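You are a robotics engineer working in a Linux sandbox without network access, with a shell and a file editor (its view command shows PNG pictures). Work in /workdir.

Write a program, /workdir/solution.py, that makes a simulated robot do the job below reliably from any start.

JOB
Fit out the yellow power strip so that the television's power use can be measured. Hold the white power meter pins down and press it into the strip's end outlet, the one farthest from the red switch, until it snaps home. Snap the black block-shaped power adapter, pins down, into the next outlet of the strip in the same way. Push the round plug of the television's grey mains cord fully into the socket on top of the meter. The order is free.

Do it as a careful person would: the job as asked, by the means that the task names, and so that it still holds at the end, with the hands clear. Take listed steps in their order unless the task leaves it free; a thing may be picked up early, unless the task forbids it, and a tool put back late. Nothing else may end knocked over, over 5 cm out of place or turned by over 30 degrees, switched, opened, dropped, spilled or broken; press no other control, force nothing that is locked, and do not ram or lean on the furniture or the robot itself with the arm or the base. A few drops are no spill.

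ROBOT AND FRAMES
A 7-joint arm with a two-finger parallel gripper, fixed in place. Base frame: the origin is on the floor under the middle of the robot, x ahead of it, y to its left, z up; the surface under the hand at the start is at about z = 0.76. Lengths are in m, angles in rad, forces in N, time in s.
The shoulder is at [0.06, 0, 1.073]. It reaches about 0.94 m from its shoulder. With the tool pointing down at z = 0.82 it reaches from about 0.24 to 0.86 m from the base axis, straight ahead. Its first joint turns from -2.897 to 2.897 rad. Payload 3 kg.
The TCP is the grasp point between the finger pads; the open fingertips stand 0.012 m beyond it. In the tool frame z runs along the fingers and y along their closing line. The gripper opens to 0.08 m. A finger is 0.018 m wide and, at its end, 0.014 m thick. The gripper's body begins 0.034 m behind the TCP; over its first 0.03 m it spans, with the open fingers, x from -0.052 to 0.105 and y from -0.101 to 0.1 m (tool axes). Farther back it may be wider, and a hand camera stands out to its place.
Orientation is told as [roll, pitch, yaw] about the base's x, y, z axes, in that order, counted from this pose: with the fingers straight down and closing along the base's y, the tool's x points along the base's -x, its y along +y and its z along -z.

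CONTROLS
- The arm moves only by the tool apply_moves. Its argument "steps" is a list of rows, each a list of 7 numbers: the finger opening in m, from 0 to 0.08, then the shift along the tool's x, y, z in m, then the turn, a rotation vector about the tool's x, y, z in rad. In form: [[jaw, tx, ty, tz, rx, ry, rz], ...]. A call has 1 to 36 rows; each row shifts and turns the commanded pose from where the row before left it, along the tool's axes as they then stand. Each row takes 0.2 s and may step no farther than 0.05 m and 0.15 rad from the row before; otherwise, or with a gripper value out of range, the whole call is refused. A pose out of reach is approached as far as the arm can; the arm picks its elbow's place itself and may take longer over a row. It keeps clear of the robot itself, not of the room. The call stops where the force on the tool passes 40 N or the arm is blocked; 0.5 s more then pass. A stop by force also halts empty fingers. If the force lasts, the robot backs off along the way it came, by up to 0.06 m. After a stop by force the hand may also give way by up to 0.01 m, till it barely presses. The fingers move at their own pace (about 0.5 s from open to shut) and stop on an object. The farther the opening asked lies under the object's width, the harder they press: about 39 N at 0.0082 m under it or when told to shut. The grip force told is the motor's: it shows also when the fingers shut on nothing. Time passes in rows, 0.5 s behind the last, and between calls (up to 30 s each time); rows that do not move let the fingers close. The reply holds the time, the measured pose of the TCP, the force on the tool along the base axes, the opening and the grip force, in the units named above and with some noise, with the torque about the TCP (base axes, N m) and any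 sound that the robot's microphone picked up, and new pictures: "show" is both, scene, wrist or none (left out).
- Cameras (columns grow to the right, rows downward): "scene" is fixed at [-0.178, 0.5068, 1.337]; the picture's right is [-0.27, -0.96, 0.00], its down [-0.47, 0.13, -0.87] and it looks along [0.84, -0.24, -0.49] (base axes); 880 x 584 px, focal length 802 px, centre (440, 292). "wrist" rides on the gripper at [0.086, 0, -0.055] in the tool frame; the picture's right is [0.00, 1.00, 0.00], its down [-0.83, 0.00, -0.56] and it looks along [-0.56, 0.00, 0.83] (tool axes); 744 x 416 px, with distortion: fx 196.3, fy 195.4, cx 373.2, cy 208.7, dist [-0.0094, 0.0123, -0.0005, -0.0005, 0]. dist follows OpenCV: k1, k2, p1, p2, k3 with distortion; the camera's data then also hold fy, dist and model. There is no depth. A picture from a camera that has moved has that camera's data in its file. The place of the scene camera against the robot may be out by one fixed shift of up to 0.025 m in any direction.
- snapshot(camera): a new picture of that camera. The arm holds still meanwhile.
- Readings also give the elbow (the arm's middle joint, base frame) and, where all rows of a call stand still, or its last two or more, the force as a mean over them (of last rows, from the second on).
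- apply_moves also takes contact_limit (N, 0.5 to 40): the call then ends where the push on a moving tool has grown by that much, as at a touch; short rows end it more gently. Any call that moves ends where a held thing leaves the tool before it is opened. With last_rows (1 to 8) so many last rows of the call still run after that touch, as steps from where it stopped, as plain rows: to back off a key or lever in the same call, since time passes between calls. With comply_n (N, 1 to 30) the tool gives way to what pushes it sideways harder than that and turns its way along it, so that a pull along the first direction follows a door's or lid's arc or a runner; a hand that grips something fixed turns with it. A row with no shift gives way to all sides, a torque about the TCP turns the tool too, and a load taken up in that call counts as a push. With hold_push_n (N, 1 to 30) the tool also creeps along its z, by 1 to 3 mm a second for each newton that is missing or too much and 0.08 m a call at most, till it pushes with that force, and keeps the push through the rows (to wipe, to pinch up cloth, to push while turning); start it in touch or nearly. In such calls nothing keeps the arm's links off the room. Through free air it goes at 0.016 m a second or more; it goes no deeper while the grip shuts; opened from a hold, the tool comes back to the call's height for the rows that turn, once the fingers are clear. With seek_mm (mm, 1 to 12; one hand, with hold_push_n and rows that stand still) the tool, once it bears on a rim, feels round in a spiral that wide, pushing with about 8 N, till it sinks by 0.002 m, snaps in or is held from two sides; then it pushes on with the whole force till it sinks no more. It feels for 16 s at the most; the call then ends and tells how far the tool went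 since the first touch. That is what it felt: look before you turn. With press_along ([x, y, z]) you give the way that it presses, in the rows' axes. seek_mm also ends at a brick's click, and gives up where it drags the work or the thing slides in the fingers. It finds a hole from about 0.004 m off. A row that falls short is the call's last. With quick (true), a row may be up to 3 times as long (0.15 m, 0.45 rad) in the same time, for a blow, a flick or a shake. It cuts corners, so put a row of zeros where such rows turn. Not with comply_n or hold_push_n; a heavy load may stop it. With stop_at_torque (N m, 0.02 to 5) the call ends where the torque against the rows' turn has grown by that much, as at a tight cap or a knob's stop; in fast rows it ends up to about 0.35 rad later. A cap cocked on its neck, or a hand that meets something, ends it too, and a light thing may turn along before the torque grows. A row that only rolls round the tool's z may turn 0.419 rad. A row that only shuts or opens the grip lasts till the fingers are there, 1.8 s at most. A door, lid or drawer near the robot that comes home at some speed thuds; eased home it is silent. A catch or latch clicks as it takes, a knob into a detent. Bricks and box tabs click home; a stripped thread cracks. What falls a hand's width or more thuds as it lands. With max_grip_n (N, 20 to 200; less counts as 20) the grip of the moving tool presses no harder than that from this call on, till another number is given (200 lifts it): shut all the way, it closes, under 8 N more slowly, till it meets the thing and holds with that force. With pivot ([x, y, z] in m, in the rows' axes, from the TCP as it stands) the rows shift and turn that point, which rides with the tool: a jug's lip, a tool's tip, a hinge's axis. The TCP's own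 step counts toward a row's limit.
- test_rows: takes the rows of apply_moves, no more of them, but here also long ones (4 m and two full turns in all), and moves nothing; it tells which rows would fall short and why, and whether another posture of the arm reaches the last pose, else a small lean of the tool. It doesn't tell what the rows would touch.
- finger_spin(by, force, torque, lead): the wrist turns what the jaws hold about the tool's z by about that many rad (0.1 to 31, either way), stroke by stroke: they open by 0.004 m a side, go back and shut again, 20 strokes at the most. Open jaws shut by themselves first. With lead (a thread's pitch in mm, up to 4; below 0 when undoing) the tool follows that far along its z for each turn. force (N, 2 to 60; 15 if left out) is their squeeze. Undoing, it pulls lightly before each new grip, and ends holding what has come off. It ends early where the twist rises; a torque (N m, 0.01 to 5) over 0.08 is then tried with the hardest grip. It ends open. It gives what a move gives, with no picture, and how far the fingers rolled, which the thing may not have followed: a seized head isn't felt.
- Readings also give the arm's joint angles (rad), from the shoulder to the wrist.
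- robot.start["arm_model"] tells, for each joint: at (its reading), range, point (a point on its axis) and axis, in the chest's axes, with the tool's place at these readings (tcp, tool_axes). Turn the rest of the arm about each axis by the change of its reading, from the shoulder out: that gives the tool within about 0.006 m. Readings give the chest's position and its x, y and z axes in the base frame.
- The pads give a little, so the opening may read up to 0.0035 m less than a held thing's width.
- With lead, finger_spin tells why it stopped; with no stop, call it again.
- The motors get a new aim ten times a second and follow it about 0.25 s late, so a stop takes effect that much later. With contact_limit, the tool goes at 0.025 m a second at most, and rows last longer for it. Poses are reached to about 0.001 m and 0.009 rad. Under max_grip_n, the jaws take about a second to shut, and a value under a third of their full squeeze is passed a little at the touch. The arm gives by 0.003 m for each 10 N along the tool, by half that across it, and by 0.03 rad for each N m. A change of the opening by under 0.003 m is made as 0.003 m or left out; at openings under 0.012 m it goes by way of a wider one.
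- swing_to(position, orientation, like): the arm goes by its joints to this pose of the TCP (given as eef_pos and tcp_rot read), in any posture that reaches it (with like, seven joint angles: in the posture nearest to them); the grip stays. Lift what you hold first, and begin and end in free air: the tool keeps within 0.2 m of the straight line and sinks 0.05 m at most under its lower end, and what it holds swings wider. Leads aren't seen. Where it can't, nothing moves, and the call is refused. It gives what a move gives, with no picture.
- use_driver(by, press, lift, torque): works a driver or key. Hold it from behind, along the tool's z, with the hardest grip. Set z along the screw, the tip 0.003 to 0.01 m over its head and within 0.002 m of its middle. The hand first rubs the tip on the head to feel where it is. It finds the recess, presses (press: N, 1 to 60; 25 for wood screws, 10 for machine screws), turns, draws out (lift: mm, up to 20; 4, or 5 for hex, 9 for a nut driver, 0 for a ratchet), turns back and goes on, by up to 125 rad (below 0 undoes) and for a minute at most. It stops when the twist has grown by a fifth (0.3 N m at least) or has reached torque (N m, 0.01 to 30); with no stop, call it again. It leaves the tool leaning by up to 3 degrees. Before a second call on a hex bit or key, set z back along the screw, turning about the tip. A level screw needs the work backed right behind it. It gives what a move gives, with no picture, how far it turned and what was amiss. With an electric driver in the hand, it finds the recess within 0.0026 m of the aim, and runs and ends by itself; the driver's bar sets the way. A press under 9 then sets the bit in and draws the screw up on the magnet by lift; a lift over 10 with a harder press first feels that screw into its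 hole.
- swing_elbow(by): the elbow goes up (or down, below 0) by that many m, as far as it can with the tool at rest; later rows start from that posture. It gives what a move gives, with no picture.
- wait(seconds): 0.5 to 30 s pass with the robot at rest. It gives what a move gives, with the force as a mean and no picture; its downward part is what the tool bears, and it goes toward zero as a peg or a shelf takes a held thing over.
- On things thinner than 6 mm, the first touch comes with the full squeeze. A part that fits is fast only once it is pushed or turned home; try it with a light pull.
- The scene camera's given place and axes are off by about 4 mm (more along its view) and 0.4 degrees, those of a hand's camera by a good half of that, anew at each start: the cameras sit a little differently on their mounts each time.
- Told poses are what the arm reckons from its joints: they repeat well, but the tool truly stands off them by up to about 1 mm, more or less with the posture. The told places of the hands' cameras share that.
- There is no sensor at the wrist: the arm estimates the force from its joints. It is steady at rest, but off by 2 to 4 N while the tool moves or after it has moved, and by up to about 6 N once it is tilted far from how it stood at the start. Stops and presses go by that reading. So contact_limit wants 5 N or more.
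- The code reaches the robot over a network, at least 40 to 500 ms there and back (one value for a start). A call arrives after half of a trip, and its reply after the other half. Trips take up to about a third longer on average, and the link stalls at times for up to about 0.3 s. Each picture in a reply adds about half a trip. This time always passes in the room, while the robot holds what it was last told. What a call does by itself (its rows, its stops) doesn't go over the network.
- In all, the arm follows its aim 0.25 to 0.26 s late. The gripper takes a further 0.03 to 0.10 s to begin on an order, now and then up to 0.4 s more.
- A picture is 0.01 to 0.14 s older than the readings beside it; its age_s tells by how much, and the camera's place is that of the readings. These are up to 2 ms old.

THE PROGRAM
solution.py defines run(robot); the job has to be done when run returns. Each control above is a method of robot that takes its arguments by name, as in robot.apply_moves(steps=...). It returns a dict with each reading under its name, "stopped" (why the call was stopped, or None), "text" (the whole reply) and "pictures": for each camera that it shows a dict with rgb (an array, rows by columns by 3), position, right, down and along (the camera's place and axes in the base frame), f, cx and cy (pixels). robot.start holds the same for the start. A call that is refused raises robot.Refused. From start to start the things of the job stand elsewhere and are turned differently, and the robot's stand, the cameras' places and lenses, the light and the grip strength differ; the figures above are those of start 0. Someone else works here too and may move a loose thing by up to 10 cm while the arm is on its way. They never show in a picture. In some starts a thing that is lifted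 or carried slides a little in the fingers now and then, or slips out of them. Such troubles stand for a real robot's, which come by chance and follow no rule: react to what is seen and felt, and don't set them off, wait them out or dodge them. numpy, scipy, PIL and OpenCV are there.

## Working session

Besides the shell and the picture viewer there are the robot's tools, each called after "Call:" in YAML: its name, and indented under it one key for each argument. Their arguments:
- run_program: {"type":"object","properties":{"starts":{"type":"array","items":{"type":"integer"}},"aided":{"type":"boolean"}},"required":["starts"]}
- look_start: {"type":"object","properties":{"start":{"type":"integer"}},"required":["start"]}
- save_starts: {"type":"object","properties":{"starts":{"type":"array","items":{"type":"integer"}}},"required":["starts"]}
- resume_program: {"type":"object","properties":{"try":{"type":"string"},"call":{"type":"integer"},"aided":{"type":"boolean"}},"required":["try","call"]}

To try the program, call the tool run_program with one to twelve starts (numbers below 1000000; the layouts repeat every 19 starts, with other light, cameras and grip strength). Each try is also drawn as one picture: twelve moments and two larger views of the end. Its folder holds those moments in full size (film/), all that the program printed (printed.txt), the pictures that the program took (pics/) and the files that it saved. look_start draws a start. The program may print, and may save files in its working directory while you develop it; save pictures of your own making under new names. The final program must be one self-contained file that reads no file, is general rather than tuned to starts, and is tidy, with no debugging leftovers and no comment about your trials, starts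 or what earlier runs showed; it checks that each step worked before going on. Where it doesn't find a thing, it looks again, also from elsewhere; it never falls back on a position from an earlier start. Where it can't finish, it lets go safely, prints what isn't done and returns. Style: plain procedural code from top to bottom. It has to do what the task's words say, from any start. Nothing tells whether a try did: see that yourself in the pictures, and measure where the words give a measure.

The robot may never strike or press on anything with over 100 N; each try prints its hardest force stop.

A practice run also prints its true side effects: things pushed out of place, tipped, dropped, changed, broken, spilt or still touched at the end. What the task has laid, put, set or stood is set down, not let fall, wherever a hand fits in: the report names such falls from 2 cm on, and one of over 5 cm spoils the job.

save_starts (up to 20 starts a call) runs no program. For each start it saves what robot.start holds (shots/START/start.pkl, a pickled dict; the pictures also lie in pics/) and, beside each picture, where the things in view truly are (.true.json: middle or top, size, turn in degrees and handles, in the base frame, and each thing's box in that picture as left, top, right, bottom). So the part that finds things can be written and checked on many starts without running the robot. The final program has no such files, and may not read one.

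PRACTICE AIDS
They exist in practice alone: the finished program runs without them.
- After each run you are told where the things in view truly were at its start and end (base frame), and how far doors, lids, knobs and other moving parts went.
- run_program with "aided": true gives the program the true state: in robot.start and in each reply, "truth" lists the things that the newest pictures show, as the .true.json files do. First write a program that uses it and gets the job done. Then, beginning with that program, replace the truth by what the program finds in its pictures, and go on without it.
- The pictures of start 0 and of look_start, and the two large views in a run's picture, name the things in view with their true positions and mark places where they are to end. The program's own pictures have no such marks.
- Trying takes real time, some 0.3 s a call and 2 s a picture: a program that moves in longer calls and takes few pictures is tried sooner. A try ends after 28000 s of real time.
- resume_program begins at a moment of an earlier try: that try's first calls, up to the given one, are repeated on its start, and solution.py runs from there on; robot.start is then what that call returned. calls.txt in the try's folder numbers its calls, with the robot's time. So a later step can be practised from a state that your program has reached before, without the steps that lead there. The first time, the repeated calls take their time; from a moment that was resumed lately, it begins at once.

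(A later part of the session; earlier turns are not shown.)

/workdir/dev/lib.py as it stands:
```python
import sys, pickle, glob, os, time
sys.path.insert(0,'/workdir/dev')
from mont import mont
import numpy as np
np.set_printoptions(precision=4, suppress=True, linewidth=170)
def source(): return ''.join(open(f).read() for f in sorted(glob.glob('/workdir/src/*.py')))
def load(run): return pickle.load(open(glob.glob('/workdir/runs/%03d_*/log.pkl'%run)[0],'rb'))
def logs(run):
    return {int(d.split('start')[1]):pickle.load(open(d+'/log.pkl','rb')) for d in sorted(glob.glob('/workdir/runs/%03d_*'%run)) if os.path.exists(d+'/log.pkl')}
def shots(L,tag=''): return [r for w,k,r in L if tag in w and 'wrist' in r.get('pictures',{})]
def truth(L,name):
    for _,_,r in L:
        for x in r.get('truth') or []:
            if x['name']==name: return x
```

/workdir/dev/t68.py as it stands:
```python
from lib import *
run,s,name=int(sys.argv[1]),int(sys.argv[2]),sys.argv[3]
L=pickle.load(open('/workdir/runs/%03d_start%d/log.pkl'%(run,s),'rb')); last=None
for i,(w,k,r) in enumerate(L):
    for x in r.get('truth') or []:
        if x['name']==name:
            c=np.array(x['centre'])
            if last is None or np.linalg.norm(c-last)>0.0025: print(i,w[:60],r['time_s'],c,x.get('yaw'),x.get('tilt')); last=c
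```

Call:
run_program:
  starts: [3008,3012,3013,3014,3015,3016,3017,3018,3019,3020,3021,3022]
  aided: true

```text
start 3008: the program ran to its end; ended at 523 s after 270 calls; force stops 0; side effects: none; picture: runs/059_start3008/film.png
truly, at the start (base frame, m): second board outlet middle [0.457, 0.535, 0.794], turned -33.0 degrees; right board outlet middle [0.565, 0.465, 0.794], turned -33.0 degrees; television plug middle [0.54, 0.331, 0.783], turned 62.0 degrees; meter outlet middle [0.391, 0.301, 0.82], turned -52.0 degrees; meter reset key middle [0.381, 0.346, 0.81], slid to -0.0 (shut 0.0, open 0.001); power meter middle [0.374, 0.323, 0.782], turned -52.0 degrees; meter mode key middle [0.366, 0.365, 0.804], slid to -0.0 (shut 0.0, open 0.001); power adapter middle [0.343, 0.471, 0.791], turned -45.0 degrees
truly, at the end (base frame, m): television plug middle [0.566, 0.463, 0.857], turned -34.0 degrees; meter outlet middle [0.566, 0.462, 0.838], turned -34.0 degrees; meter reset key middle [0.541, 0.503, 0.84], slid to -0.0 (shut 0.0, open 0.001); meter mode key middle [0.521, 0.516, 0.84], slid to -0.0 (shut 0.0, open 0.001); power meter middle [0.535, 0.483, 0.809], turned -34.0 degrees; power adapter middle [0.454, 0.532, 0.81], turned -33.0 degrees; gamepad plug middle [0.72, 0.486, 0.791], turned -91.0 degrees; power board middle [0.442, 0.543, 0.777], turned -33.0 degrees; console power switch middle [0.827, 0.399, 0.832], slid to 0.012 (shut 0.0, open 0.012); gamepad cord middle [0.737, 0.56, 0.767]; console reset button middle [0.826, 0.367, 0.831], slid to -0.0 (shut 0.0, open 0.003); game cartridge middle [0.865, 0.439, 0.828], turned -91.0 degrees; sixteen-bit game console middle [0.855, 0.439, 0.794], turned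 -91.0 degrees; phono plug middle [0.683, 0.701, 0.765], turned -37.0 degrees; adapter cord middle [0.749, 0.668, 0.771]; phono plug middle [0.696, 0.715, 0.765], turned -27.0 degrees
truly, parts that move: meter reset key slides from 0 (shut) to 1 (open) mm: -0 at the start, -0 to -0 on the way, -0 at the end; meter mode key slides from 0 (shut) to 1 (open) mm: -0 at the start, -0 to -0 on the way, -0 at the end; power board switch turns from -12 (shut) to 12 (open) degrees: 12 at the start, 12 to 12 on the way, 12 at the end; console power switch slides from 0 (shut) to 12 (open) mm: 12 at the start, 12 to 12 on the way, 12 at the end; console reset button slides from 0 (shut) to 3 (open) mm: -0 at the start, -0 to -0 on the way, -0 at the end

start 3012: the program ran to its end; ended at 565 s after 289 calls; force stops 0; side effects: none; picture: runs/059_start3012/film.png
truly, at the start (base frame, m): second board outlet middle [0.457, 0.535, 0.794], turned -33.0 degrees; right board outlet middle [0.565, 0.465, 0.794], turned -33.0 degrees; television plug middle [0.473, 0.344, 0.793], turned -152.0 degrees; meter outlet middle [0.396, 0.302, 0.82], turned -50.0 degrees; power adapter middle [0.343, 0.471, 0.791], turned -45.0 degrees; meter mode key middle [0.369, 0.364, 0.804], slid to -0.0 (shut 0.0, open 0.001); meter reset key middle [0.384, 0.346, 0.81], slid to -0.0 (shut 0.0, open 0.001); power meter middle [0.378, 0.323, 0.782], turned -50.0 degrees; power board switch middle [0.312, 0.628, 0.796], turned to 12.0 degrees (shut -12.0, open 12.0); power board middle [0.443, 0.544, 0.777], turned -33.0 degrees
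truly, at the end (base frame, m): television plug middle [0.567, 0.464, 0.857], turned -33.0 degrees; meter outlet middle [0.566, 0.463, 0.838], turned -33.0 degrees; meter reset key middle [0.541, 0.503, 0.84], slid to -0.0 (shut 0.0, open 0.001); meter mode key middle [0.521, 0.516, 0.84], slid to -0.0 (shut 0.0, open 0.001); power meter middle [0.536, 0.483, 0.809], turned -33.0 degrees; power adapter middle [0.455, 0.532, 0.811], turned -33.0 degrees; gamepad plug middle [0.72, 0.486, 0.791], turned -91.0 degrees; power board middle [0.442, 0.544, 0.777], turned -33.0 degrees; console power switch middle [0.827, 0.399, 0.832], slid to 0.012 (shut 0.0, open 0.012); gamepad cord middle [0.737, 0.56, 0.767]; game cartridge middle [0.865, 0.439, 0.828], turned -91.0 degrees; phono plug middle [0.683, 0.701, 0.765], turned -37.0 degrees; sixteen-bit game console middle [0.855, 0.439, 0.794], turned -91.0 degrees; adapter cord middle [0.749, 0.666, 0.771]; power board switch middle [0.311, 0.628, 0.796], turned to 12.0 degrees (shut -12.0, open 12.0); phono plug middle [0.696, 0.715, 0.765], turned -27.0 degrees
truly, parts that move: meter mode key slides from 0 (shut) to 1 (open) mm: -0 at the start, -0 to -0 on the way, -0 at the end; meter reset key slides from 0 (shut) to 1 (open) mm: -0 at the start, -0 to -0 on the way, -0 at the end; power board switch turns from -12 (shut) to 12 (open) degrees: 12 at the start, 12 to 12 on the way, 12 at the end; universal remote mute key slides from 0 (shut) to 1 (open) mm: -0 at the start, -0 to -0 on the way, -0 at the end; console power switch slides from 0 (shut) to 12 (open) mm: 12 at the start, 12 to 12 on the way, 12 at the end; console reset button slides from 0 (shut) to 3 (open) mm: -0 at the start, -0 to -0 on the way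, -0 at the end

start 3013: the program ran to its end; ended at 2143 s after 1034 calls; force stops 0; side effects: adapter tipped; picture: runs/059_start3013/film.png
truly, at the start (base frame, m): second board outlet middle [0.493, 0.57, 0.794], turned -33.0 degrees; right board outlet middle [0.6, 0.5, 0.794], turned -33.0 degrees; television plug middle [0.497, 0.233, 0.793], turned -105.0 degrees; meter outlet middle [0.427, 0.336, 0.82], turned -52.0 degrees; power adapter middle [0.379, 0.506, 0.791], turned -45.0 degrees; meter mode key middle [0.402, 0.4, 0.804], slid to -0.0 (shut 0.0, open 0.001); power board switch middle [0.348, 0.664, 0.796], turned to 12.0 degrees (shut -12.0, open 12.0); meter reset key middle [0.416, 0.381, 0.81], slid to -0.0 (shut 0.0, open 0.001); dust brush middle [-0.035, 0.742, 0.778], turned -31.0 degrees; power meter middle [0.409, 0.359, 0.782], turned -52.0 degrees
truly, at the end (base frame, m): second board outlet middle [0.492, 0.572, 0.794], turned -33.0 degrees; television plug middle [0.603, 0.501, 0.857], turned -32.0 degrees; meter outlet middle [0.602, 0.5, 0.838], turned -32.0 degrees; meter reset key middle [0.576, 0.54, 0.84], slid to -0.0 (shut 0.0, open 0.001); meter mode key middle [0.556, 0.553, 0.84], slid to -0.0 (shut 0.0, open 0.001); power meter middle [0.571, 0.52, 0.809], turned -32.0 degrees; power adapter middle [0.483, 0.433, 0.784], turned -54.0 degrees; power board middle [0.478, 0.581, 0.777], turned -33.0 degrees; power board switch middle [0.347, 0.665, 0.796], turned to 12.0 degrees (shut -12.0, open 12.0); phono plug middle [0.688, 0.693, 0.765], turned -48.0 degrees
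truly, parts that move: meter mode key slides from 0 (shut) to 1 (open) mm: -0 at the start, -0 to -0 on the way, -0 at the end; power board switch turns from -12 (shut) to 12 (open) degrees: 12 at the start, 12 to 12 on the way, 12 at the end; meter reset key slides from 0 (shut) to 1 (open) mm: -0 at the start, -0 to -0 on the way, -0 at the end; universal remote louder key slides from 0 (shut) to 1 (open) mm: -0 at the start, -0 to -0 on the way, -0 at the end; console power switch slides from 0 (shut) to 12 (open) mm: 12 at the start, 12 to 12 on the way, 12 at the end; console reset button slides from 0 (shut) to 3 (open) mm: -0 at the start, -0 to -0 on the way, -0 at the end; universal remote mute key slides from 0 (shut) to 1 (open) mm: -0 at the start, -0 to -0 on the way, -0 at the end; television remote power key slides from 0 (shut) to 1 (open) mm: -0 at the start, -0 to -0 on the way, -0 at the end

start 3014: the program ran to its end; ended at 621 s after 299 calls; force stops 0; side effects: none; picture: runs/059_start3014/film.png
truly, at the start (base frame, m): second board outlet middle [0.493, 0.57, 0.794], turned -33.0 degrees; right board outlet middle [0.6, 0.5, 0.794], turned -33.0 degrees; television plug middle [0.507, 0.196, 0.793], turned 96.0 degrees; meter outlet middle [0.427, 0.337, 0.82], turned -52.0 degrees; meter reset key middle [0.416, 0.382, 0.81], slid to -0.0 (shut 0.0, open 0.001); meter mode key middle [0.402, 0.4, 0.804], slid to -0.0 (shut 0.0, open 0.001); power meter middle [0.409, 0.359, 0.782], turned -52.0 degrees; power adapter middle [0.379, 0.506, 0.791], turned -45.0 degrees; power board middle [0.478, 0.579, 0.777], turned -33.0 degrees; power board switch middle [0.347, 0.664, 0.796], turned to 12.0 degrees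 (shut -12.0, open 12.0)
truly, at the end (base frame, m): television plug middle [0.602, 0.498, 0.857], turned -33.0 degrees; meter outlet middle [0.601, 0.497, 0.838], turned -33.0 degrees; meter reset key middle [0.576, 0.537, 0.84], slid to -0.0 (shut 0.0, open 0.001); meter mode key middle [0.555, 0.55, 0.84], slid to -0.0 (shut 0.0, open 0.001); power meter middle [0.57, 0.517, 0.809], turned -33.0 degrees; power adapter middle [0.49, 0.566, 0.81], turned -33.0 degrees; gamepad plug middle [0.756, 0.521, 0.791], turned -91.0 degrees; power board middle [0.477, 0.578, 0.777], turned -33.0 degrees; console power switch middle [0.862, 0.435, 0.832], slid to 0.012 (shut 0.0, open 0.012); gamepad cord middle [0.772, 0.595, 0.767]; console reset button middle [0.862, 0.403, 0.831], slid to -0.0 (shut 0.0, open 0.003); game cartridge middle [0.901, 0.474, 0.828], turned -91.0 degrees; sixteen-bit game console middle [0.891, 0.474, 0.794], turned -91.0 degrees; phono plug middle [0.718, 0.736, 0.765], turned -37.0 degrees; adapter cord middle [0.784, 0.702, 0.771]; power board switch middle [0.347, 0.664, 0.796], turned to 12.0 degrees (shut -12.0, open 12.0)
truly, parts that move: meter reset key slides from 0 (shut) to 1 (open) mm: -0 at the start, -0 to -0 on the way, -0 at the end; meter mode key slides from 0 (shut) to 1 (open) mm: -0 at the start, -0 to -0 on the way, -0 at the end; power board switch turns from -12 (shut) to 12 (open) degrees: 12 at the start, 12 to 12 on the way, 12 at the end; console power switch slides from 0 (shut) to 12 (open) mm: 12 at the start, 12 to 12 on the way, 12 at the end; console reset button slides from 0 (shut) to 3 (open) mm: -0 at the start, -0 to -0 on the way, -0 at the end; television remote power key slides from 0 (shut) to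 1 (open) mm: -0 at the start, -0 to -0 on the way, -0 at the end; television remote one key slides from 0 (shut) to 1 (open) mm: -0 at the start, -0 to -0 on the way, -0 at the end; television remote source key slides from 0 (shut) to 1 (open) mm: -0 at the start, -0 to -0 on the way, -0 at the end

start 3015: the program ran to its end; ended at 1722 s after 948 calls; force stops 0; side effects: adapter tipped; picture: runs/059_start3015/film.png
truly, at the start (base frame, m): second board outlet middle [0.493, 0.57, 0.794], turned -33.0 degrees; right board outlet middle [0.6, 0.5, 0.794], turned -33.0 degrees; television plug middle [0.533, 0.294, 0.786], turned 165.0 degrees; meter outlet middle [0.427, 0.337, 0.82], turned -52.0 degrees; power adapter middle [0.379, 0.506, 0.791], turned -45.0 degrees; meter mode key middle [0.402, 0.4, 0.804], slid to -0.0 (shut 0.0, open 0.001); meter reset key middle [0.416, 0.382, 0.81], slid to -0.0 (shut 0.0, open 0.001); power board switch middle [0.347, 0.664, 0.796], turned to 12.0 degrees (shut -12.0, open 12.0); power meter middle [0.409, 0.359, 0.782], turned -52.0 degrees; power board middle [0.478, 0.579, 0.777], turned -33.0 degrees
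truly, at the end (base frame, m): second board outlet middle [0.492, 0.567, 0.794], turned -32.0 degrees; television plug middle [0.604, 0.499, 0.857], turned -31.0 degrees; meter outlet middle [0.603, 0.498, 0.838], turned -32.0 degrees; meter mode key middle [0.556, 0.549, 0.84], slid to -0.0 (shut 0.0, open 0.001); meter reset key middle [0.577, 0.537, 0.84], slid to -0.0 (shut 0.0, open 0.001); power meter middle [0.572, 0.517, 0.809], turned -32.0 degrees; power adapter middle [0.478, 0.461, 0.788], turned 9.0 degrees; power board middle [0.478, 0.576, 0.777], turned -32.0 degrees; power board switch middle [0.345, 0.658, 0.796], turned to 12.0 degrees (shut -12.0, open 12.0); gamepad cord middle [0.772, 0.595, 0.767]; coiled av lead middle [0.444, 0.808, 0.806], turned -53.0 degrees
truly, parts that move: meter mode key slides from 0 (shut) to 1 (open) mm: -0 at the start, -0 to -0 on the way, -0 at the end; meter reset key slides from 0 (shut) to 1 (open) mm: -0 at the start, -0 to -0 on the way, -0 at the end; power board switch turns from -12 (shut) to 12 (open) degrees: 12 at the start, 12 to 12 on the way, 12 at the end; universal remote mute key slides from 0 (shut) to 1 (open) mm: -0 at the start, -0 to -0 on the way, -0 at the end; console power switch slides from 0 (shut) to 12 (open) mm: 12 at the start, 12 to 12 on the way, 12 at the end; console reset button slides from 0 (shut) to 3 (open) mm: -0 at the start, -0 to -0 on the way, -0 at the end; television remote power key slides from 0 (shut) to 1 (open) mm: -0 at the start, -0 to -0 on the way, -0 at the end; television remote source key slides from 0 (shut) to 1 (open) mm: -0 at the start, -0 to -0 on the way, -0 at the end

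start 3016: the program ran to its end; ended at 630 s after 303 calls; force stops 0; side effects: none; picture: runs/059_start3016/film.png
truly, at the start (base frame, m): second board outlet middle [0.528, 0.605, 0.794], turned -33.0 degrees; right board outlet middle [0.636, 0.536, 0.794], turned -33.0 degrees; television plug middle [0.675, 0.225, 0.793], turned 122.0 degrees; meter outlet middle [0.462, 0.372, 0.82], turned -52.0 degrees
truly, at the end (base frame, m): television plug middle [0.639, 0.534, 0.857], turned -35.0 degrees; meter outlet middle [0.639, 0.533, 0.838], turned -35.0 degrees; meter reset key middle [0.614, 0.574, 0.84], slid to -0.0 (shut 0.0, open 0.001); meter mode key middle [0.595, 0.587, 0.84], slid to -0.0 (shut 0.0, open 0.001); power meter middle [0.609, 0.554, 0.809], turned -35.0 degrees; power adapter middle [0.527, 0.602, 0.811], turned -33.0 degrees; power board middle [0.515, 0.614, 0.777], turned -33.0 degrees; gamepad plug middle [0.791, 0.556, 0.791], turned -91.0 degrees; console power switch middle [0.898, 0.47, 0.832], slid to 0.012 (shut 0.0, open 0.012); gamepad cord middle [0.808, 0.63, 0.767]; game cartridge middle [0.936, 0.509, 0.828], turned -91.0 degrees; power board switch middle [0.384, 0.699, 0.796], turned to 12.0 degrees (shut -12.0, open 12.0); sixteen-bit game console middle [0.926, 0.509, 0.794], turned -91.0 degrees; phono plug middle [0.754, 0.771, 0.765], turned -37.0 degrees; adapter cord middle [0.821, 0.738, 0.771]; phono plug middle [0.767, 0.785, 0.765], turned -27.0 degrees
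truly, parts that move: meter mode key slides from 0 (shut) to 1 (open) mm: -0 at the start, -0 to -0 on the way, -0 at the end; power board switch turns from -12 (shut) to 12 (open) degrees: 12 at the start, 12 to 12 on the way, 12 at the end; meter reset key slides from 0 (shut) to 1 (open) mm: -0 at the start, -0 to -0 on the way, -0 at the end; universal remote mute key slides from 0 (shut) to 1 (open) mm: -0 at the start, -0 to -0 on the way, -0 at the end; console power switch slides from 0 (shut) to 12 (open) mm: 12 at the start, 12 to 12 on the way, 12 at the end; console reset button slides from 0 (shut) to 3 (open) mm: -0 at the start, -0 to -0 on the way, -0 at the end; television remote power key slides from 0 (shut) to 1 (open) mm: -0 at the start, -0 to -0 on the way, -0 at the end; television remote one key slides from 0 (shut) to 1 (open) mm: -0 at the start, -0 to -0 on the way, -0 at the end

start 3017: the program ran to its end; ended at 563 s after 319 calls; force stops 0; side effects: none; picture: runs/059_start3017/film.png
truly, at the start (base frame, m): second board outlet middle [0.493, 0.499, 0.794], turned -33.0 degrees; right board outlet middle [0.6, 0.429, 0.794], turned -33.0 degrees; television plug middle [0.456, 0.127, 0.793], turned 58.0 degrees; meter outlet middle [0.427, 0.266, 0.82], turned -52.0 degrees; meter reset key middle [0.416, 0.311, 0.81], slid to -0.0 (shut 0.0, open 0.001); power meter middle [0.409, 0.288, 0.782], turned -52.0 degrees; meter mode key middle [0.402, 0.329, 0.804], slid to -0.0 (shut 0.0, open 0.001); power adapter middle [0.379, 0.436, 0.791], turned -45.0 degrees; power board middle [0.479, 0.508, 0.777], turned -33.0 degrees; light pen plug middle [0.732, 0.097, 0.767], turned 45.0 degrees
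truly, at the end (base frame, m): television plug middle [0.607, 0.427, 0.857], turned -32.0 degrees; meter outlet middle [0.607, 0.426, 0.838], turned -32.0 degrees; meter reset key middle [0.581, 0.466, 0.84], slid to -0.0 (shut 0.0, open 0.001); meter mode key middle [0.561, 0.479, 0.84], slid to -0.0 (shut 0.0, open 0.001); power meter middle [0.576, 0.446, 0.809], turned -32.0 degrees; power adapter middle [0.494, 0.494, 0.811], turned -33.0 degrees; gamepad plug middle [0.756, 0.45, 0.791], turned -91.0 degrees; power board middle [0.482, 0.506, 0.777], turned -33.0 degrees; console power switch middle [0.862, 0.364, 0.832], slid to 0.012 (shut 0.0, open 0.012); gamepad cord middle [0.772, 0.524, 0.767]; console reset button middle [0.862, 0.332, 0.831], slid to -0.0 (shut 0.0, open 0.003); game cartridge middle [0.901, 0.403, 0.828], turned -91.0 degrees; sixteen-bit game console middle [0.891, 0.403, 0.794], turned -91.0 degrees; phono plug middle [0.719, 0.665, 0.765], turned -37.0 degrees; adapter cord middle [0.785, 0.631, 0.771]; phono plug middle [0.731, 0.679, 0.765], turned -27.0 degrees
truly, parts that move: meter reset key slides from 0 (shut) to 1 (open) mm: -0 at the start, -0 to -0 on the way, -0 at the end; meter mode key slides from 0 (shut) to 1 (open) mm: -0 at the start, -0 to -0 on the way, -0 at the end; power board switch turns from -12 (shut) to 12 (open) degrees: 12 at the start, 12 to 12 on the way, 12 at the end; console power switch slides from 0 (shut) to 12 (open) mm: 12 at the start, 12 to 12 on the way, 12 at the end; console reset button slides from 0 (shut) to 3 (open) mm: -0 at the start, -0 to -0 on the way, -0 at the end; universal remote mute key slides from 0 (shut) to 1 (open) mm: -0 at the start, -0 to -0 on the way, -0 at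 the end; universal remote louder key slides from 0 (shut) to 1 (open) mm: -0 at the start, -0 to -0 on the way, -0 at the end; television remote power key slides from 0 (shut) to 1 (open) mm: -0 at the start, -0 to -0 on the way, -0 at the end

start 3018: the program ran to its end; ended at 631 s after 361 calls; force stops 0; side effects: none; picture: runs/059_start3018/film.png
truly, at the start (base frame, m): second board outlet middle [0.493, 0.499, 0.794], turned -33.0 degrees; right board outlet middle [0.6, 0.43, 0.794], turned -33.0 degrees; television plug middle [0.508, 0.326, 0.793], turned -162.0 degrees; meter outlet middle [0.435, 0.272, 0.82], turned -49.0 degrees; meter reset key middle [0.423, 0.316, 0.81], slid to -0.0 (shut 0.0, open 0.001); power meter middle [0.417, 0.293, 0.782], turned -49.0 degrees; meter mode key middle [0.407, 0.334, 0.804], slid to -0.0 (shut 0.0, open 0.001); power adapter middle [0.379, 0.436, 0.791], turned -45.0 degrees
truly, at the end (base frame, m): television plug middle [0.602, 0.426, 0.857], turned -33.0 degrees; meter outlet middle [0.601, 0.425, 0.838], turned -33.0 degrees; meter reset key middle [0.576, 0.465, 0.84], slid to -0.0 (shut 0.0, open 0.001); meter mode key middle [0.556, 0.478, 0.84], slid to -0.0 (shut 0.0, open 0.001); power meter middle [0.571, 0.445, 0.809], turned -33.0 degrees; power adapter middle [0.49, 0.495, 0.811], turned -33.0 degrees; gamepad plug middle [0.756, 0.451, 0.791], turned -91.0 degrees; power board middle [0.478, 0.507, 0.777], turned -33.0 degrees; console power switch middle [0.862, 0.364, 0.832], slid to 0.012 (shut 0.0, open 0.012); gamepad cord middle [0.772, 0.524, 0.767]; console reset button middle [0.862, 0.332, 0.831], slid to -0.0 (shut 0.0, open 0.003);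 game cartridge middle [0.901, 0.403, 0.828], turned -91.0 degrees; sixteen-bit game console middle [0.891, 0.403, 0.794], turned -91.0 degrees; phono plug middle [0.718, 0.665, 0.765], turned -37.0 degrees; adapter cord middle [0.785, 0.632, 0.771]; phono plug middle [0.731, 0.679, 0.765], turned -27.0 degrees
truly, parts that move: meter reset key slides from 0 (shut) to 1 (open) mm: -0 at the start, -0 to -0 on the way, -0 at the end; meter mode key slides from 0 (shut) to 1 (open) mm: -0 at the start, -0 to -0 on the way, -0 at the end; power board switch turns from -12 (shut) to 12 (open) degrees: 12 at the start, 12 to 12 on the way, 12 at the end; console power switch slides from 0 (shut) to 12 (open) mm: 12 at the start, 12 to 12 on the way, 12 at the end; console reset button slides from 0 (shut) to 3 (open) mm: -0 at the start, -0 to -0 on the way, -0 at the end; universal remote mute key slides from 0 (shut) to 1 (open) mm: -0 at the start, -0 to -0 on the way, -0 at the end; universal remote louder key slides from 0 (shut) to 1 (open) mm: -0 at the start, -0 to -0 on the way, -0 at the end

start 3019: the program ran to its end; ended at 2041 s after 973 calls; force stops 0; side effects: power board tipped; adapter tipped; power board was pushed out of place; picture: runs/059_start3019/film.png
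truly, at the start (base frame, m): second board outlet middle [0.493, 0.499, 0.794], turned -33.0 degrees; right board outlet middle [0.6, 0.429, 0.794], turned -33.0 degrees; television plug middle [0.508, 0.087, 0.789], turned -91.0 degrees; meter outlet middle [0.427, 0.266, 0.82], turned -52.0 degrees; meter reset key middle [0.416, 0.311, 0.81], slid to -0.0 (shut 0.0, open 0.001); meter mode key middle [0.402, 0.329, 0.804], slid to -0.0 (shut 0.0, open 0.001); power meter middle [0.409, 0.288, 0.782], turned -52.0 degrees; power adapter middle [0.379, 0.436, 0.791], turned -45.0 degrees; power board middle [0.479, 0.508, 0.777], turned -33.0 degrees; power board switch middle [0.348, 0.593, 0.796], turned to 12.0 degrees (shut -12.0, open 12.0)
truly, at the end (base frame, m): television plug middle [0.67, 0.527, 0.796], turned -34.0 degrees; dust brush middle [-0.035, 0.672, 0.778], turned -31.0 degrees
truly, parts that move: meter reset key slides from 0 (shut) to 1 (open) mm: -0 at the start, -0 to -0 on the way, -0 at the end; meter mode key slides from 0 (shut) to 1 (open) mm: -0 at the start, -0 to -0 on the way, -0 at the end; power board switch turns from -12 (shut) to 12 (open) degrees: 12 at the start, 12 to 12 on the way, 12 at the end; universal remote mute key slides from 0 (shut) to 1 (open) mm: -0 at the start, -0 to -0 on the way, -0 at the end; console power switch slides from 0 (shut) to 12 (open) mm: 12 at the start, 12 to 12 on the way, 12 at the end; console reset button slides from 0 (shut) to 3 (open) mm: -0 at the start, -0 to -0 on the way, -0 at the end; universal remote louder key slides from 0 (shut) to 1 (open) mm: -0 at the start, -0 to -0 on the way, -0 at the end; universal remote menu key slides from 0 (shut) to 1 (open) mm: -0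 at the start, -0 to -0 on the way, -0 at the end

start 3020: the simulator could not run this start; take another

start 3021: the simulator could not run this start; take another

start 3022: the program ran to its end; ended at 909 s after 457 calls; force stops 0; side effects: none; picture: runs/059_start3022/film.png
truly, at the start (base frame, m): second board outlet middle [0.493, 0.57, 0.794], turned -33.0 degrees; right board outlet middle [0.6, 0.5, 0.794], turned -33.0 degrees; television plug middle [0.587, 0.216, 0.786], turned -72.0 degrees; meter outlet middle [0.427, 0.336, 0.82], turned -52.0 degrees; power meter middle [0.409, 0.359, 0.782], turned -52.0 degrees; meter reset key middle [0.416, 0.381, 0.81], slid to -0.0 (shut 0.0, open 0.001); light pen plug middle [0.732, 0.168, 0.767], turned 45.0 degrees; meter mode key middle [0.402, 0.4, 0.804], slid to -0.0 (shut 0.0, open 0.001); light pen middle [0.828, 0.128, 0.767], turned -45.0 degrees
truly, at the end (base frame, m): television plug middle [0.605, 0.497, 0.858], turned -33.0 degrees; meter outlet middle [0.604, 0.496, 0.838], turned -33.0 degrees; meter reset key middle [0.578, 0.536, 0.84], slid to -0.0 (shut 0.0, open 0.001); meter mode key middle [0.558, 0.549, 0.84], slid to -0.0 (shut 0.0, open 0.001); power meter middle [0.573, 0.516, 0.809], turned -33.0 degrees; power adapter middle [0.492, 0.565, 0.811], turned -33.0 degrees; gamepad plug middle [0.756, 0.521, 0.791], turned -91.0 degrees; power board middle [0.48, 0.577, 0.777], turned -33.0 degrees; console power switch middle [0.862, 0.434, 0.832], slid to 0.012 (shut 0.0, open 0.012); gamepad cord middle [0.772, 0.595, 0.767]; console reset button middle [0.862, 0.402, 0.831], slid to -0.0 (shut 0.0, open 0.003); game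 cartridge middle [0.901, 0.474, 0.828], turned -91.0 degrees; sixteen-bit game console middle [0.891, 0.474, 0.794], turned -91.0 degrees; phono plug middle [0.719, 0.736, 0.765], turned -37.0 degrees; adapter cord middle [0.785, 0.702, 0.771]; power board switch middle [0.349, 0.662, 0.796], turned to 12.0 degrees (shut -12.0, open 12.0)
truly, parts that move: meter reset key slides from 0 (shut) to 1 (open) mm: -0 at the start, -0 to -0 on the way, -0 at the end; meter mode key slides from 0 (shut) to 1 (open) mm: -0 at the start, -0 to -0 on the way, -0 at the end; console reset button slides from 0 (shut) to 3 (open) mm: -0 at the start, -0 to -0 on the way, -0 at the end; console power switch slides from 0 (shut) to 12 (open) mm: 12 at the start, 12 to 12 on the way, 12 at the end; power board switch turns from -12 (shut) to 12 (open) degrees: 12 at the start, 12 to 12 on the way, 12 at the end; universal remote mute key slides from 0 (shut) to 1 (open) mm: -0 at the start, -0 to -0 on the way, -0 at the end; television remote power key slides from 0 (shut) to 1 (open) mm: -0 at the start, -0 to -0 on the way, -0 at the end; television remote source key slides from 0 (shut) to 1 (open) mm: -0 at the start, -0 to -0 on the way, -0 at the end
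```

```bash
cd /workdir; for s in 3013 3015 3019 3022; do echo "== $s"; awk '/^[0-9]/{c=$1} /##/{print c, $0}' runs/059_start$s/moves.txt | grep '## \(Starting\|While\|STRIP\|turn over\|tip up\|shove 0\|rock 0\|take\|inspect ad\|The\)' | sed 's/ *## / /' | cut -c1-130 | head -48; done
```

```text
== 3013
21 STRIP (array([0.6  , 0.501]), np.float64(-32.8))
35 inspect adapter 0.83 [0.378 0.506 0.799] 1 -0.0
42 take adapter yaw 45.0 lean 1 theta 0 crowd 0
50 Starting afresh: the adapter has swung in the fingers.
91 inspect adapter 0.76 [0.457 0.468 0.784] 93 -0.001
103 inspect adapter 0.75 [0.457 0.47  0.784] 90 -0.0
110 turn over 601 91 -> 0 [0.446 0.487 0.761] lean 56
110 take adapter yaw 136.0 lean 34 theta 56 crowd 26
114 Starting afresh: the hand met something on its way to the adapter.
147 inspect adapter 0.78 [0.458 0.471 0.784] 91 -0.0
154 turn over 776 91 -> 90 [0.448 0.489 0.761] lean 11
154 take adapter yaw 136.0 lean 10 theta 101 crowd 0
198 inspect adapter 0.76 [0.449 0.489 0.784] 91 -0.001
205 turn over 465 91 -> 0 [0.449 0.486 0.761] lean 56
205 take adapter yaw 137.0 lean 35 theta 56 crowd 18
209 Starting afresh: the hand met something on its way to the adapter.
242 inspect adapter 0.74 [0.45  0.49  0.783] 90 -0.001
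249 turn over 936 91 -> 0 [0.44  0.492 0.761] lean 56
249 take adapter yaw 137.0 lean 34 theta 56 crowd 15
253 Starting afresh: the hand met something on its way to the adapter.
292 take power meter yaw 128.0 lean 15 theta 0 crowd 0
425 take television plug yaw 43.0 lean 0 theta 0 crowd 0
518 inspect adapter 0.76 [0.452 0.491 0.784] 91 -0.001
525 shove 0 -116
563 inspect adapter 0.69 [0.491 0.459 0.784] 89 -0.0
575 inspect adapter 0.82 [0.491 0.459 0.783] 90 -0.001
582 turn over 839 90 -> 45 [0.468 0.476 0.761] lean 56
582 take adapter yaw -180.0 lean 11 theta 101 crowd 0
628 inspect adapter 0.71 [0.482 0.549 0.828] 91 0.033
640 inspect adapter 0.76 [0.482 0.549 0.828] 91 0.032
647 turn over 667 91 -> 37 [0.439 0.495 0.761] lean 30
647 take adapter yaw 139.0 lean 25 theta 68 crowd 0
651 Starting afresh: the hand met something on its way to the adapter.
684 inspect adapter 0.73 [0.482 0.549 0.828] 89 0.032
691 turn over 829 91 -> 90 [0.449 0.489 0.761] lean 11
691 take adapter yaw 137.0 lean 12 theta 101 crowd 0
757 inspect adapter 0.76 [0.45  0.489 0.792] 90 -0.001
764 turn over 564 90 -> 37 [0.453 0.484 0.761] lean 8
764 take adapter yaw 168.0 lean 45 theta 45 crowd 0
768 Starting afresh: the hand met something on its way to the adapter.
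801 inspect adapter 0.77 [0.451 0.489 0.792] 90 -0.0
808 turn over 923 90 -> 90 [0.453 0.484 0.761] lean 11
808 take adapter yaw -12.0 lean 11 theta 101 crowd 0
852 inspect adapter 0.76 [0.454 0.484 0.792] 90 -0.001
859 turn over 563 90 -> 37 [0.451 0.484 0.761] lean 8
859 take adapter yaw 168.0 lean 45 theta 45 crowd 0
905 inspect adapter 0.85 [0.453 0.483 0.797] 35 -0.0
912 turn over 237 35 -> 0 [0.452 0.485 0.761] lean 0
== 3015
21 STRIP (array([0.601, 0.501]), np.float64(-32.8))
35 inspect adapter 0.87 [0.379 0.507 0.799] 1 -0.0
42 take adapter yaw 45.0 lean 1 theta 0 crowd 0
50 Starting afresh: the adapter has swung in the fingers.
91 inspect adapter 0.79 [0.45  0.469 0.784] 92 -0.001
103 inspect adapter 0.81 [0.45  0.47  0.784] 90 0.0
110 turn over 588 90 -> 0 [0.447 0.489 0.761] lean 56
110 take adapter yaw 132.0 lean 34 theta 56 crowd 26
114 Starting afresh: the hand met something on its way to the adapter.
147 inspect adapter 0.8 [0.452 0.472 0.784] 90 0.0
154 turn over 785 90 -> 90 [0.453 0.485 0.761] lean 11
154 take adapter yaw 132.0 lean 11 theta 101 crowd 0
198 inspect adapter 0.74 [0.454 0.486 0.784] 91 -0.001
205 turn over 429 91 -> 0 [0.435 0.495 0.761] lean 56
205 take adapter yaw 149.0 lean 35 theta 56 crowd 15
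209 Starting afresh: the hand met something on its way to the adapter.
242 inspect adapter 0.69 [0.456 0.487 0.784] 90 -0.0
249 turn over 775 90 -> 90 [0.442 0.491 0.761] lean 11
249 take adapter yaw 149.0 lean 11 theta 101 crowd 0
302 take power meter yaw 128.0 lean 15 theta 0 crowd 0
396 take television plug yaw -171.0 lean 57 theta 0 crowd 0
491 inspect adapter 0.8 [0.443 0.491 0.784] 90 -0.0
498 turn over 601 90 -> 45 [0.416 0.504 0.761] lean 45
498 take adapter yaw 164.0 lean 0 theta 90 crowd 0
544 inspect adapter 0.85 [0.426 0.482 0.784] 90 -0.0
551 turn over 555 90 -> 0 [0.437 0.496 0.761] lean 45
551 take adapter yaw -57.0 lean 45 theta 45 crowd 3
555 Starting afresh: the hand met something on its way to the adapter.
588 inspect adapter 0.8 [0.428 0.483 0.784] 90 -0.0
595 turn over 981 90 -> 90 [0.439 0.497 0.761] lean 34
595 take adapter yaw 122.0 lean 34 theta 124 crowd 0
603 Starting afresh: the adapter has swung in the fingers.
606 While putting it back: the adapter has swung in the fingers.
643 inspect adapter 0.77 [0.44  0.496 0.784] 90 -0.0
650 shove 0 -122
688 inspect adapter 0.87 [0.427 0.458 0.784] 90 -0.0
695 turn over 309 90 -> 0 [0.442 0.491 0.761] lean 56
695 take adapter yaw 138.0 lean 33 theta 56 crowd 3
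699 Starting afresh: the hand met something on its way to the adapter.
732 inspect adapter 0.84 [0.429 0.461 0.784] 91 -0.0
739 turn over 686 91 -> 45 [0.443 0.493 0.761] lean 56
739 take adapter yaw 137.0 lean 11 theta 101 crowd 0
785 inspect adapter 0.64 [0.47  0.496 0.784] 89 -0.0
792 turn over 828 88 -> 45 [0.462 0.48  0.761] lean 56
792 take adapter yaw -174.0 lean 13 theta 101 crowd 0
838 inspect adapter 0.84 [0.461 0.48  0.793] 45 -0.0
845 turn over 370 45 -> 0 [0.45  0.486 0.761] lean 56
845 take adapter yaw -177.0 lean 11 theta 56 crowd 9
== 3019
21 STRIP (array([0.6  , 0.429]), np.float64(-32.8))
35 inspect adapter 0.76 [0.378 0.435 0.8  ] 94 0.014
42 take adapter yaw 45.0 lean 0 theta 0 crowd 0
51 Starting afresh: the adapter is not between the fingers.
53 While putting it back: the adapter is not between the fingers.
82 inspect adapter 0.85 [0.439 0.422 0.798] 34 -0.0
93 inspect adapter 0.85 [0.439 0.422 0.797] 34 -0.001
100 turn over 201 34 -> 0 [0.434 0.425 0.761] lean 23
100 take adapter yaw -113.0 lean 11 theta 23 crowd 0
146 inspect adapter 0.73 [0.466 0.377 0.784] 87 -0.001
158 inspect adapter 0.82 [0.466 0.378 0.784] 90 -0.001
165 turn over 628 90 -> 45 [0.463 0.407 0.761] lean 45
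165 take adapter yaw 127.0 lean 1 theta 90 crowd 2
211 inspect adapter 0.77 [0.479 0.385 0.785] 87 -0.0
218 turn over 660 93 -> 45 [0.463 0.407 0.761] lean 45
218 take adapter yaw 129.0 lean 3 theta 90 crowd 1
270 inspect adapter 0.76 [0.446 0.416 0.784] 90 -0.0
277 turn over 399 90 -> 0 [0.444 0.417 0.761] lean 45
277 take adapter yaw 167.0 lean 45 theta 45 crowd 10
281 Starting afresh: the hand met something on its way to the adapter.
323 take power meter yaw 128.0 lean 15 theta 0 crowd 0
330 Starting afresh: the power meter is not between the fingers.
365 take power meter yaw 122.0 lean 15 theta 0 crowd 0
372 Starting afresh: the power meter is not between the fingers.
407 take power meter yaw 126.0 lean 15 theta 0 crowd 0
468 STRIP (array([0.601, 0.427]), np.float64(-33.1))
512 take television plug yaw -120.0 lean 23 theta 20 crowd 2
599 inspect adapter 0.76 [0.446 0.416 0.784] 89 -0.0
606 turn over 354 89 -> 0 [0.444 0.417 0.761] lean 45
606 take adapter yaw 166.0 lean 44 theta 45 crowd 3
610 Starting afresh: the hand met something on its way to the adapter.
643 inspect adapter 0.76 [0.446 0.416 0.784] 90 -0.0
650 turn over 875 90 -> 0 [0.453 0.412 0.761] lean 45
650 take adapter yaw 166.0 lean 45 theta 45 crowd 1
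654 Starting afresh: the hand met something on its way to the adapter.
687 inspect adapter 0.76 [0.446 0.416 0.784] 89 -0.0
694 shove 0 -114
732 inspect adapter 0.86 [0.445 0.369 0.785] 90 0.0
744 inspect adapter 0.78 [0.445 0.369 0.784] 90 -0.0
751 turn over 552 90 -> 0 [0.453 0.411 0.761] lean 34
751 take adapter yaw -166.0 lean 56 theta 34 crowd 0
755 Starting afresh: the hand met something on its way to the adapter.
788 inspect adapter 0.77 [0.445 0.367 0.784] 90 -0.0
795 turn over 743 90 -> 45 [0.452 0.411 0.761] lean 56
795 take adapter yaw 15.0 lean 11 theta 101 crowd 0
836 STRIP False
847 Starting afresh: the power strip was not found.
867 STRIP False
== 3022
25 STRIP (array([0.601, 0.499]), np.float64(-33.1))
39 inspect adapter 0.84 [0.379 0.505 0.799] 0 -0.0
46 take adapter yaw 45.0 lean 0 theta 0 crowd 0
126 take power meter yaw 128.0 lean 15 theta 0 crowd 0
219 take television plug yaw -103.0 lean 54 theta 0 crowd 2
313 Starting afresh: the pins of the television plug do not find the slots.
392 take television plug yaw -104.0 lean 44 theta 0 crowd 0
425 rock 0 0 False [-6.2, -1.9, 23.9]
457 The adapter is plugged in.
457 The power meter is plugged in.
457 The television plug is plugged in.
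```

```bash
cd /workdir; cat > dev/seg.sh <<'E'
#!/bin/bash
# seg.sh run start from to
awk -v a=$3 -v b=$4 '/^[0-9]/{c=$1} c>=a && c<=b' /workdir/runs/$1_start$2/moves.txt | sed 's/ q\[[^]]*\]//; s/<advance<plug_in//; s/contact_limit/cl/' | grep -v '^[0-9]* look<' | cut -c1-${5:-165}
E
chmod +x dev/seg.sh; dev/seg.sh 059 3013 45 64; cd dev; python3 t68.py 59 3013 'power adapter' | head -14; cd ..; dev/seg.sh 059 3013 111 115;  dev/seg.sh 059 3019 607 611 260; dev/seg.sh 059 3019 752 756 260
```

```text
   ## unmoved 0.97 [-1.  0. -0. -3. 11. -2.]
46 move<take {'cl': 10} n2 | t95 p[0.3796, 0.5072, 0.795] r[-0.6 -0.3 44.7] F[1.4, 0.0, 1.3] op0.072  
   ## unmoved 0.99 [-1.  0.  1. 10. 11.  4.]
48 set_jaw<take {} n4 | t98 p[0.3791, 0.5071, 0.7949] r[-0.6 -0.3 44.8] F[0.8, 0.5, 1.2] op0.0478  
   ## transport [0, 10, 13, 13, 23, 27, 31]
49 transport<approach<insert {'cl': 12} n6 | t101 p[0.4261, 0.5328, 0.8262] r[-0.6 -0.3 50. ] F[0.1, -0.6, -2.7] op0.0482  
   ## held 0.97 [-22.3  -0.7 -16.8  -0.3  25.7  -0.5]
   ## Starting afresh: the adapter has swung in the fingers.
51 bear<put_back<plug_in {} n1 | t104 p[0.426, 0.5329, 0.8265] r[-0.6 -0.3 50.1] F[0.2, -1.0, -2.7] op0.0482  
   ## transport [5, 10, 10, 10, 10, 10, 10, 11, 11]
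52 transport<set_down<put_back<plug_in {'cl': 12} n8 | t106 p[0.4319, 0.5237, 0.823] r[-0.5 25.8 45.3] F[1.4, -0.5, -0.9] op0.048  
   ## held 0.97 [-0.2  0.2 -0.1 -0.1 -0.3  0.1]
54 move<carry<transport<set_down<put_back {'cl': 12} n1 | t109 p[0.4327, 0.5243, 0.8224] r[-0.2 25.2 45.5] F[0.0, -1.3, -1.3] op0.048  
55 move<set_down<put_back<plug_in {'cl': 5} n12 | t111 p[0.4325, 0.5242, 0.8128] r[-0.5 25.5 45.4] F[1.9, -0.6, -0.7] op0.048 stopped in row 8: the force on the tool
56 move<put_back<plug_in {'cl': 5} n25 | t112 p[0.4325, 0.5243, 0.8128] r[-0.5 25.4 45.4] F[0.7, -1.0, -1.0] op0.048 stopped in row 2: the force on the tool changed 
57 set_jaw<let_go<put_back<plug_in {} n4 | t114 p[0.4326, 0.5242, 0.8129] r[-0.5 25.5 45.4] F[1.7, -1.8, 1.1] op0.0722  
58 move<let_go<put_back<plug_in {} n4 | t115 p[0.4316, 0.524, 0.8823] r[-0.5 25.5 45.4] F[1.9, -0.6, 0.3] op0.072  
59 set_jaw<put_back<plug_in {} n4 | t117 p[0.4318, 0.5242, 0.8824] r[-0.5 25.5 45.4] F[1.8, -0.7, 0.5] op0.072  
60 move<put_back<plug_in {} n4 | t118 p[0.431, 0.5248, 0.9529] r[-0.5 25.4 45.4] F[1.2, -0.8, 0.1] op0.072  
61 travel<look<inspect_strip<inspect_strip<inspect<find {} n0 | t123 p[0.4989, 0.5657, 0.9611] r[  -0.1   19.8 -141.5] F[1.5, -0.9, 0.0] op0.072  
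62 move<travel<look<inspect_strip<inspect_strip {} n2 | t125 p[0.4981, 0.5656, 0.8949] r[   0.3   20.1 -141.4] F[0.5, 0.2, 1.1] op0.08  
64 move<travel<look<inspect_strip<inspect_strip {} n2 | t127 p[0.4994, 0.5656, 0.9607] r[   0.3   20.1 -141.4] F[0.3, 0.5, 0.3] op0.08  
0 start 0.0 [0.379 0.506 0.791] -45.0 0
49 transport<approach<insert<advance<plug_in 101.3 [0.419 0.523 0.797] -41.0 26
52 transport<set_down<put_back<plug_in 106.3 [0.416 0.506 0.802] -45.0 2
55 move<set_down<put_back<plug_in 110.9 [0.417 0.507 0.791] -45.0 2
57 set_jaw<let_go<put_back<plug_in 113.8 [0.42  0.5   0.791] -40.0 14
58 move<let_go<put_back<plug_in 115.4 [0.451 0.474 0.784] -43.0 90
114 move<take<turn_over<advance<plug_in 224.5 [0.453 0.476 0.784] -177.0 90
161 transport<set_down<turn_over<advance<plug_in 311.1 [0.442 0.493 0.799] -59.0 89
163 move<carry<transport<set_down<turn_over 313.2 [0.442 0.492 0.795] 150.0 91
164 move<set_down<turn_over<advance<plug_in 315.4 [0.443 0.493 0.785] 152.0 91
253 move<take<turn_over<advance<plug_in 479.9 [0.446 0.495 0.784] -143.0 90
530 sweep<shove<turn_over<advance<plug_in 1067.3 [0.483 0.459 0.784] -142.0 90
589 transport<set_down<turn_over<advance<plug_in 1196.1 [0.466 0.473 0.8  ] 4.0 53
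591 transport<set_down<turn_over<advance<plug_in 1199.1 [0.463 0.477 0.798] 4.0 45
111 travel<take<turn_over {} n0 | t218 p[0.4618, 0.4632, 0.9604] r[  0.  -34.6 136.2] F[1.6, 0.4, 4.0] op0.08  
112 move<travel<take<turn_over<advance {} n3 | t220 p[0.4623, 0.464, 0.8622] r[ -0.3 -34.2 136.3] F[1.5, -0.4, 4.0] op0.08  
   ## unmoved 0.97 [ 0. -0. -1. -2.  7. -1.]
114 move<take<turn_over {'cl': 10} n2 | t224 p[0.4639, 0.4645, 0.8079] r[ -1.  -34.1 137.3] F[0.7, -0.4, 7.0] op0.0798 stopped in row 2: the force on the tool change
   ## Starting afresh: the hand met something on its way to the adapter.
115 move<put_back<plug_in {} n4 | t226 p[0.4621, 0.4624, 0.8768] r[ -0.5 -34.4 136.5] F[1.3, 0.2, 3.0] op0.08  
607 travel<take<turn_over {} n0 | t1270 p[0.4379, 0.4179, 1.0106] r[  0.3  44.2 166.7] F[-2.3, -0.6, 0.8] op0.08  
608 move<travel<take<turn_over<advance {} n4 | t1271 p[0.4373, 0.4176, 0.8632] r[  0.4  44.2 166.6] F[-1.9, 0.8, 2.5] op0.08  
   ## unmoved 0.93 [ 1. -0.  0.  1.  3. -4.]
610 move<take<turn_over {'cl': 10} n2 | t1277 p[0.4382, 0.4169, 0.8074] r[  0.8  44.1 166.9] F[-2.1, 0.1, 6.2] op0.08 stopped in row 2: the force on the tool changed by as much as was asked; the commanded pose now lies on the row's line, as far along as the to
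   ## Starting afresh: the hand met something on its way to the adapter.
611 move<put_back<plug_in {} n4 | t1278 p[0.4378, 0.4167, 0.8773] r[  0.4  44.1 166.6] F[-1.4, 0.2, 0.5] op0.08  
752 travel<take<turn_over {} n0 | t1580 p[0.4363, 0.366, 1.0111] r[   0.1   56.1 -165.3] F[-1.8, 1.7, 1.7] op0.08  
753 move<travel<take<turn_over<advance {} n4 | t1582 p[0.4377, 0.3666, 0.8633] r[   0.2   56.4 -166. ] F[-2.4, 1.3, 2.8] op0.08  
   ## unmoved 0.98 [-1. -0.  0. -1.  9.  4.]
755 move<take<turn_over {'cl': 10} n2 | t1587 p[0.4365, 0.3665, 0.8092] r[   0.9   56.3 -164.9] F[-3.8, -0.1, 8.1] op0.08 stopped in row 2: the force on the tool changed by as much as was asked; the commanded pose now lies on the row's line, as far along as th
   ## Starting afresh: the hand met something on its way to the adapter.
756 move<put_back<plug_in {} n4 | t1589 p[0.4364, 0.3668, 0.8781] r[   0.6   56.2 -165.1] F[-1.6, -0.2, 0.7] op0.08  
```

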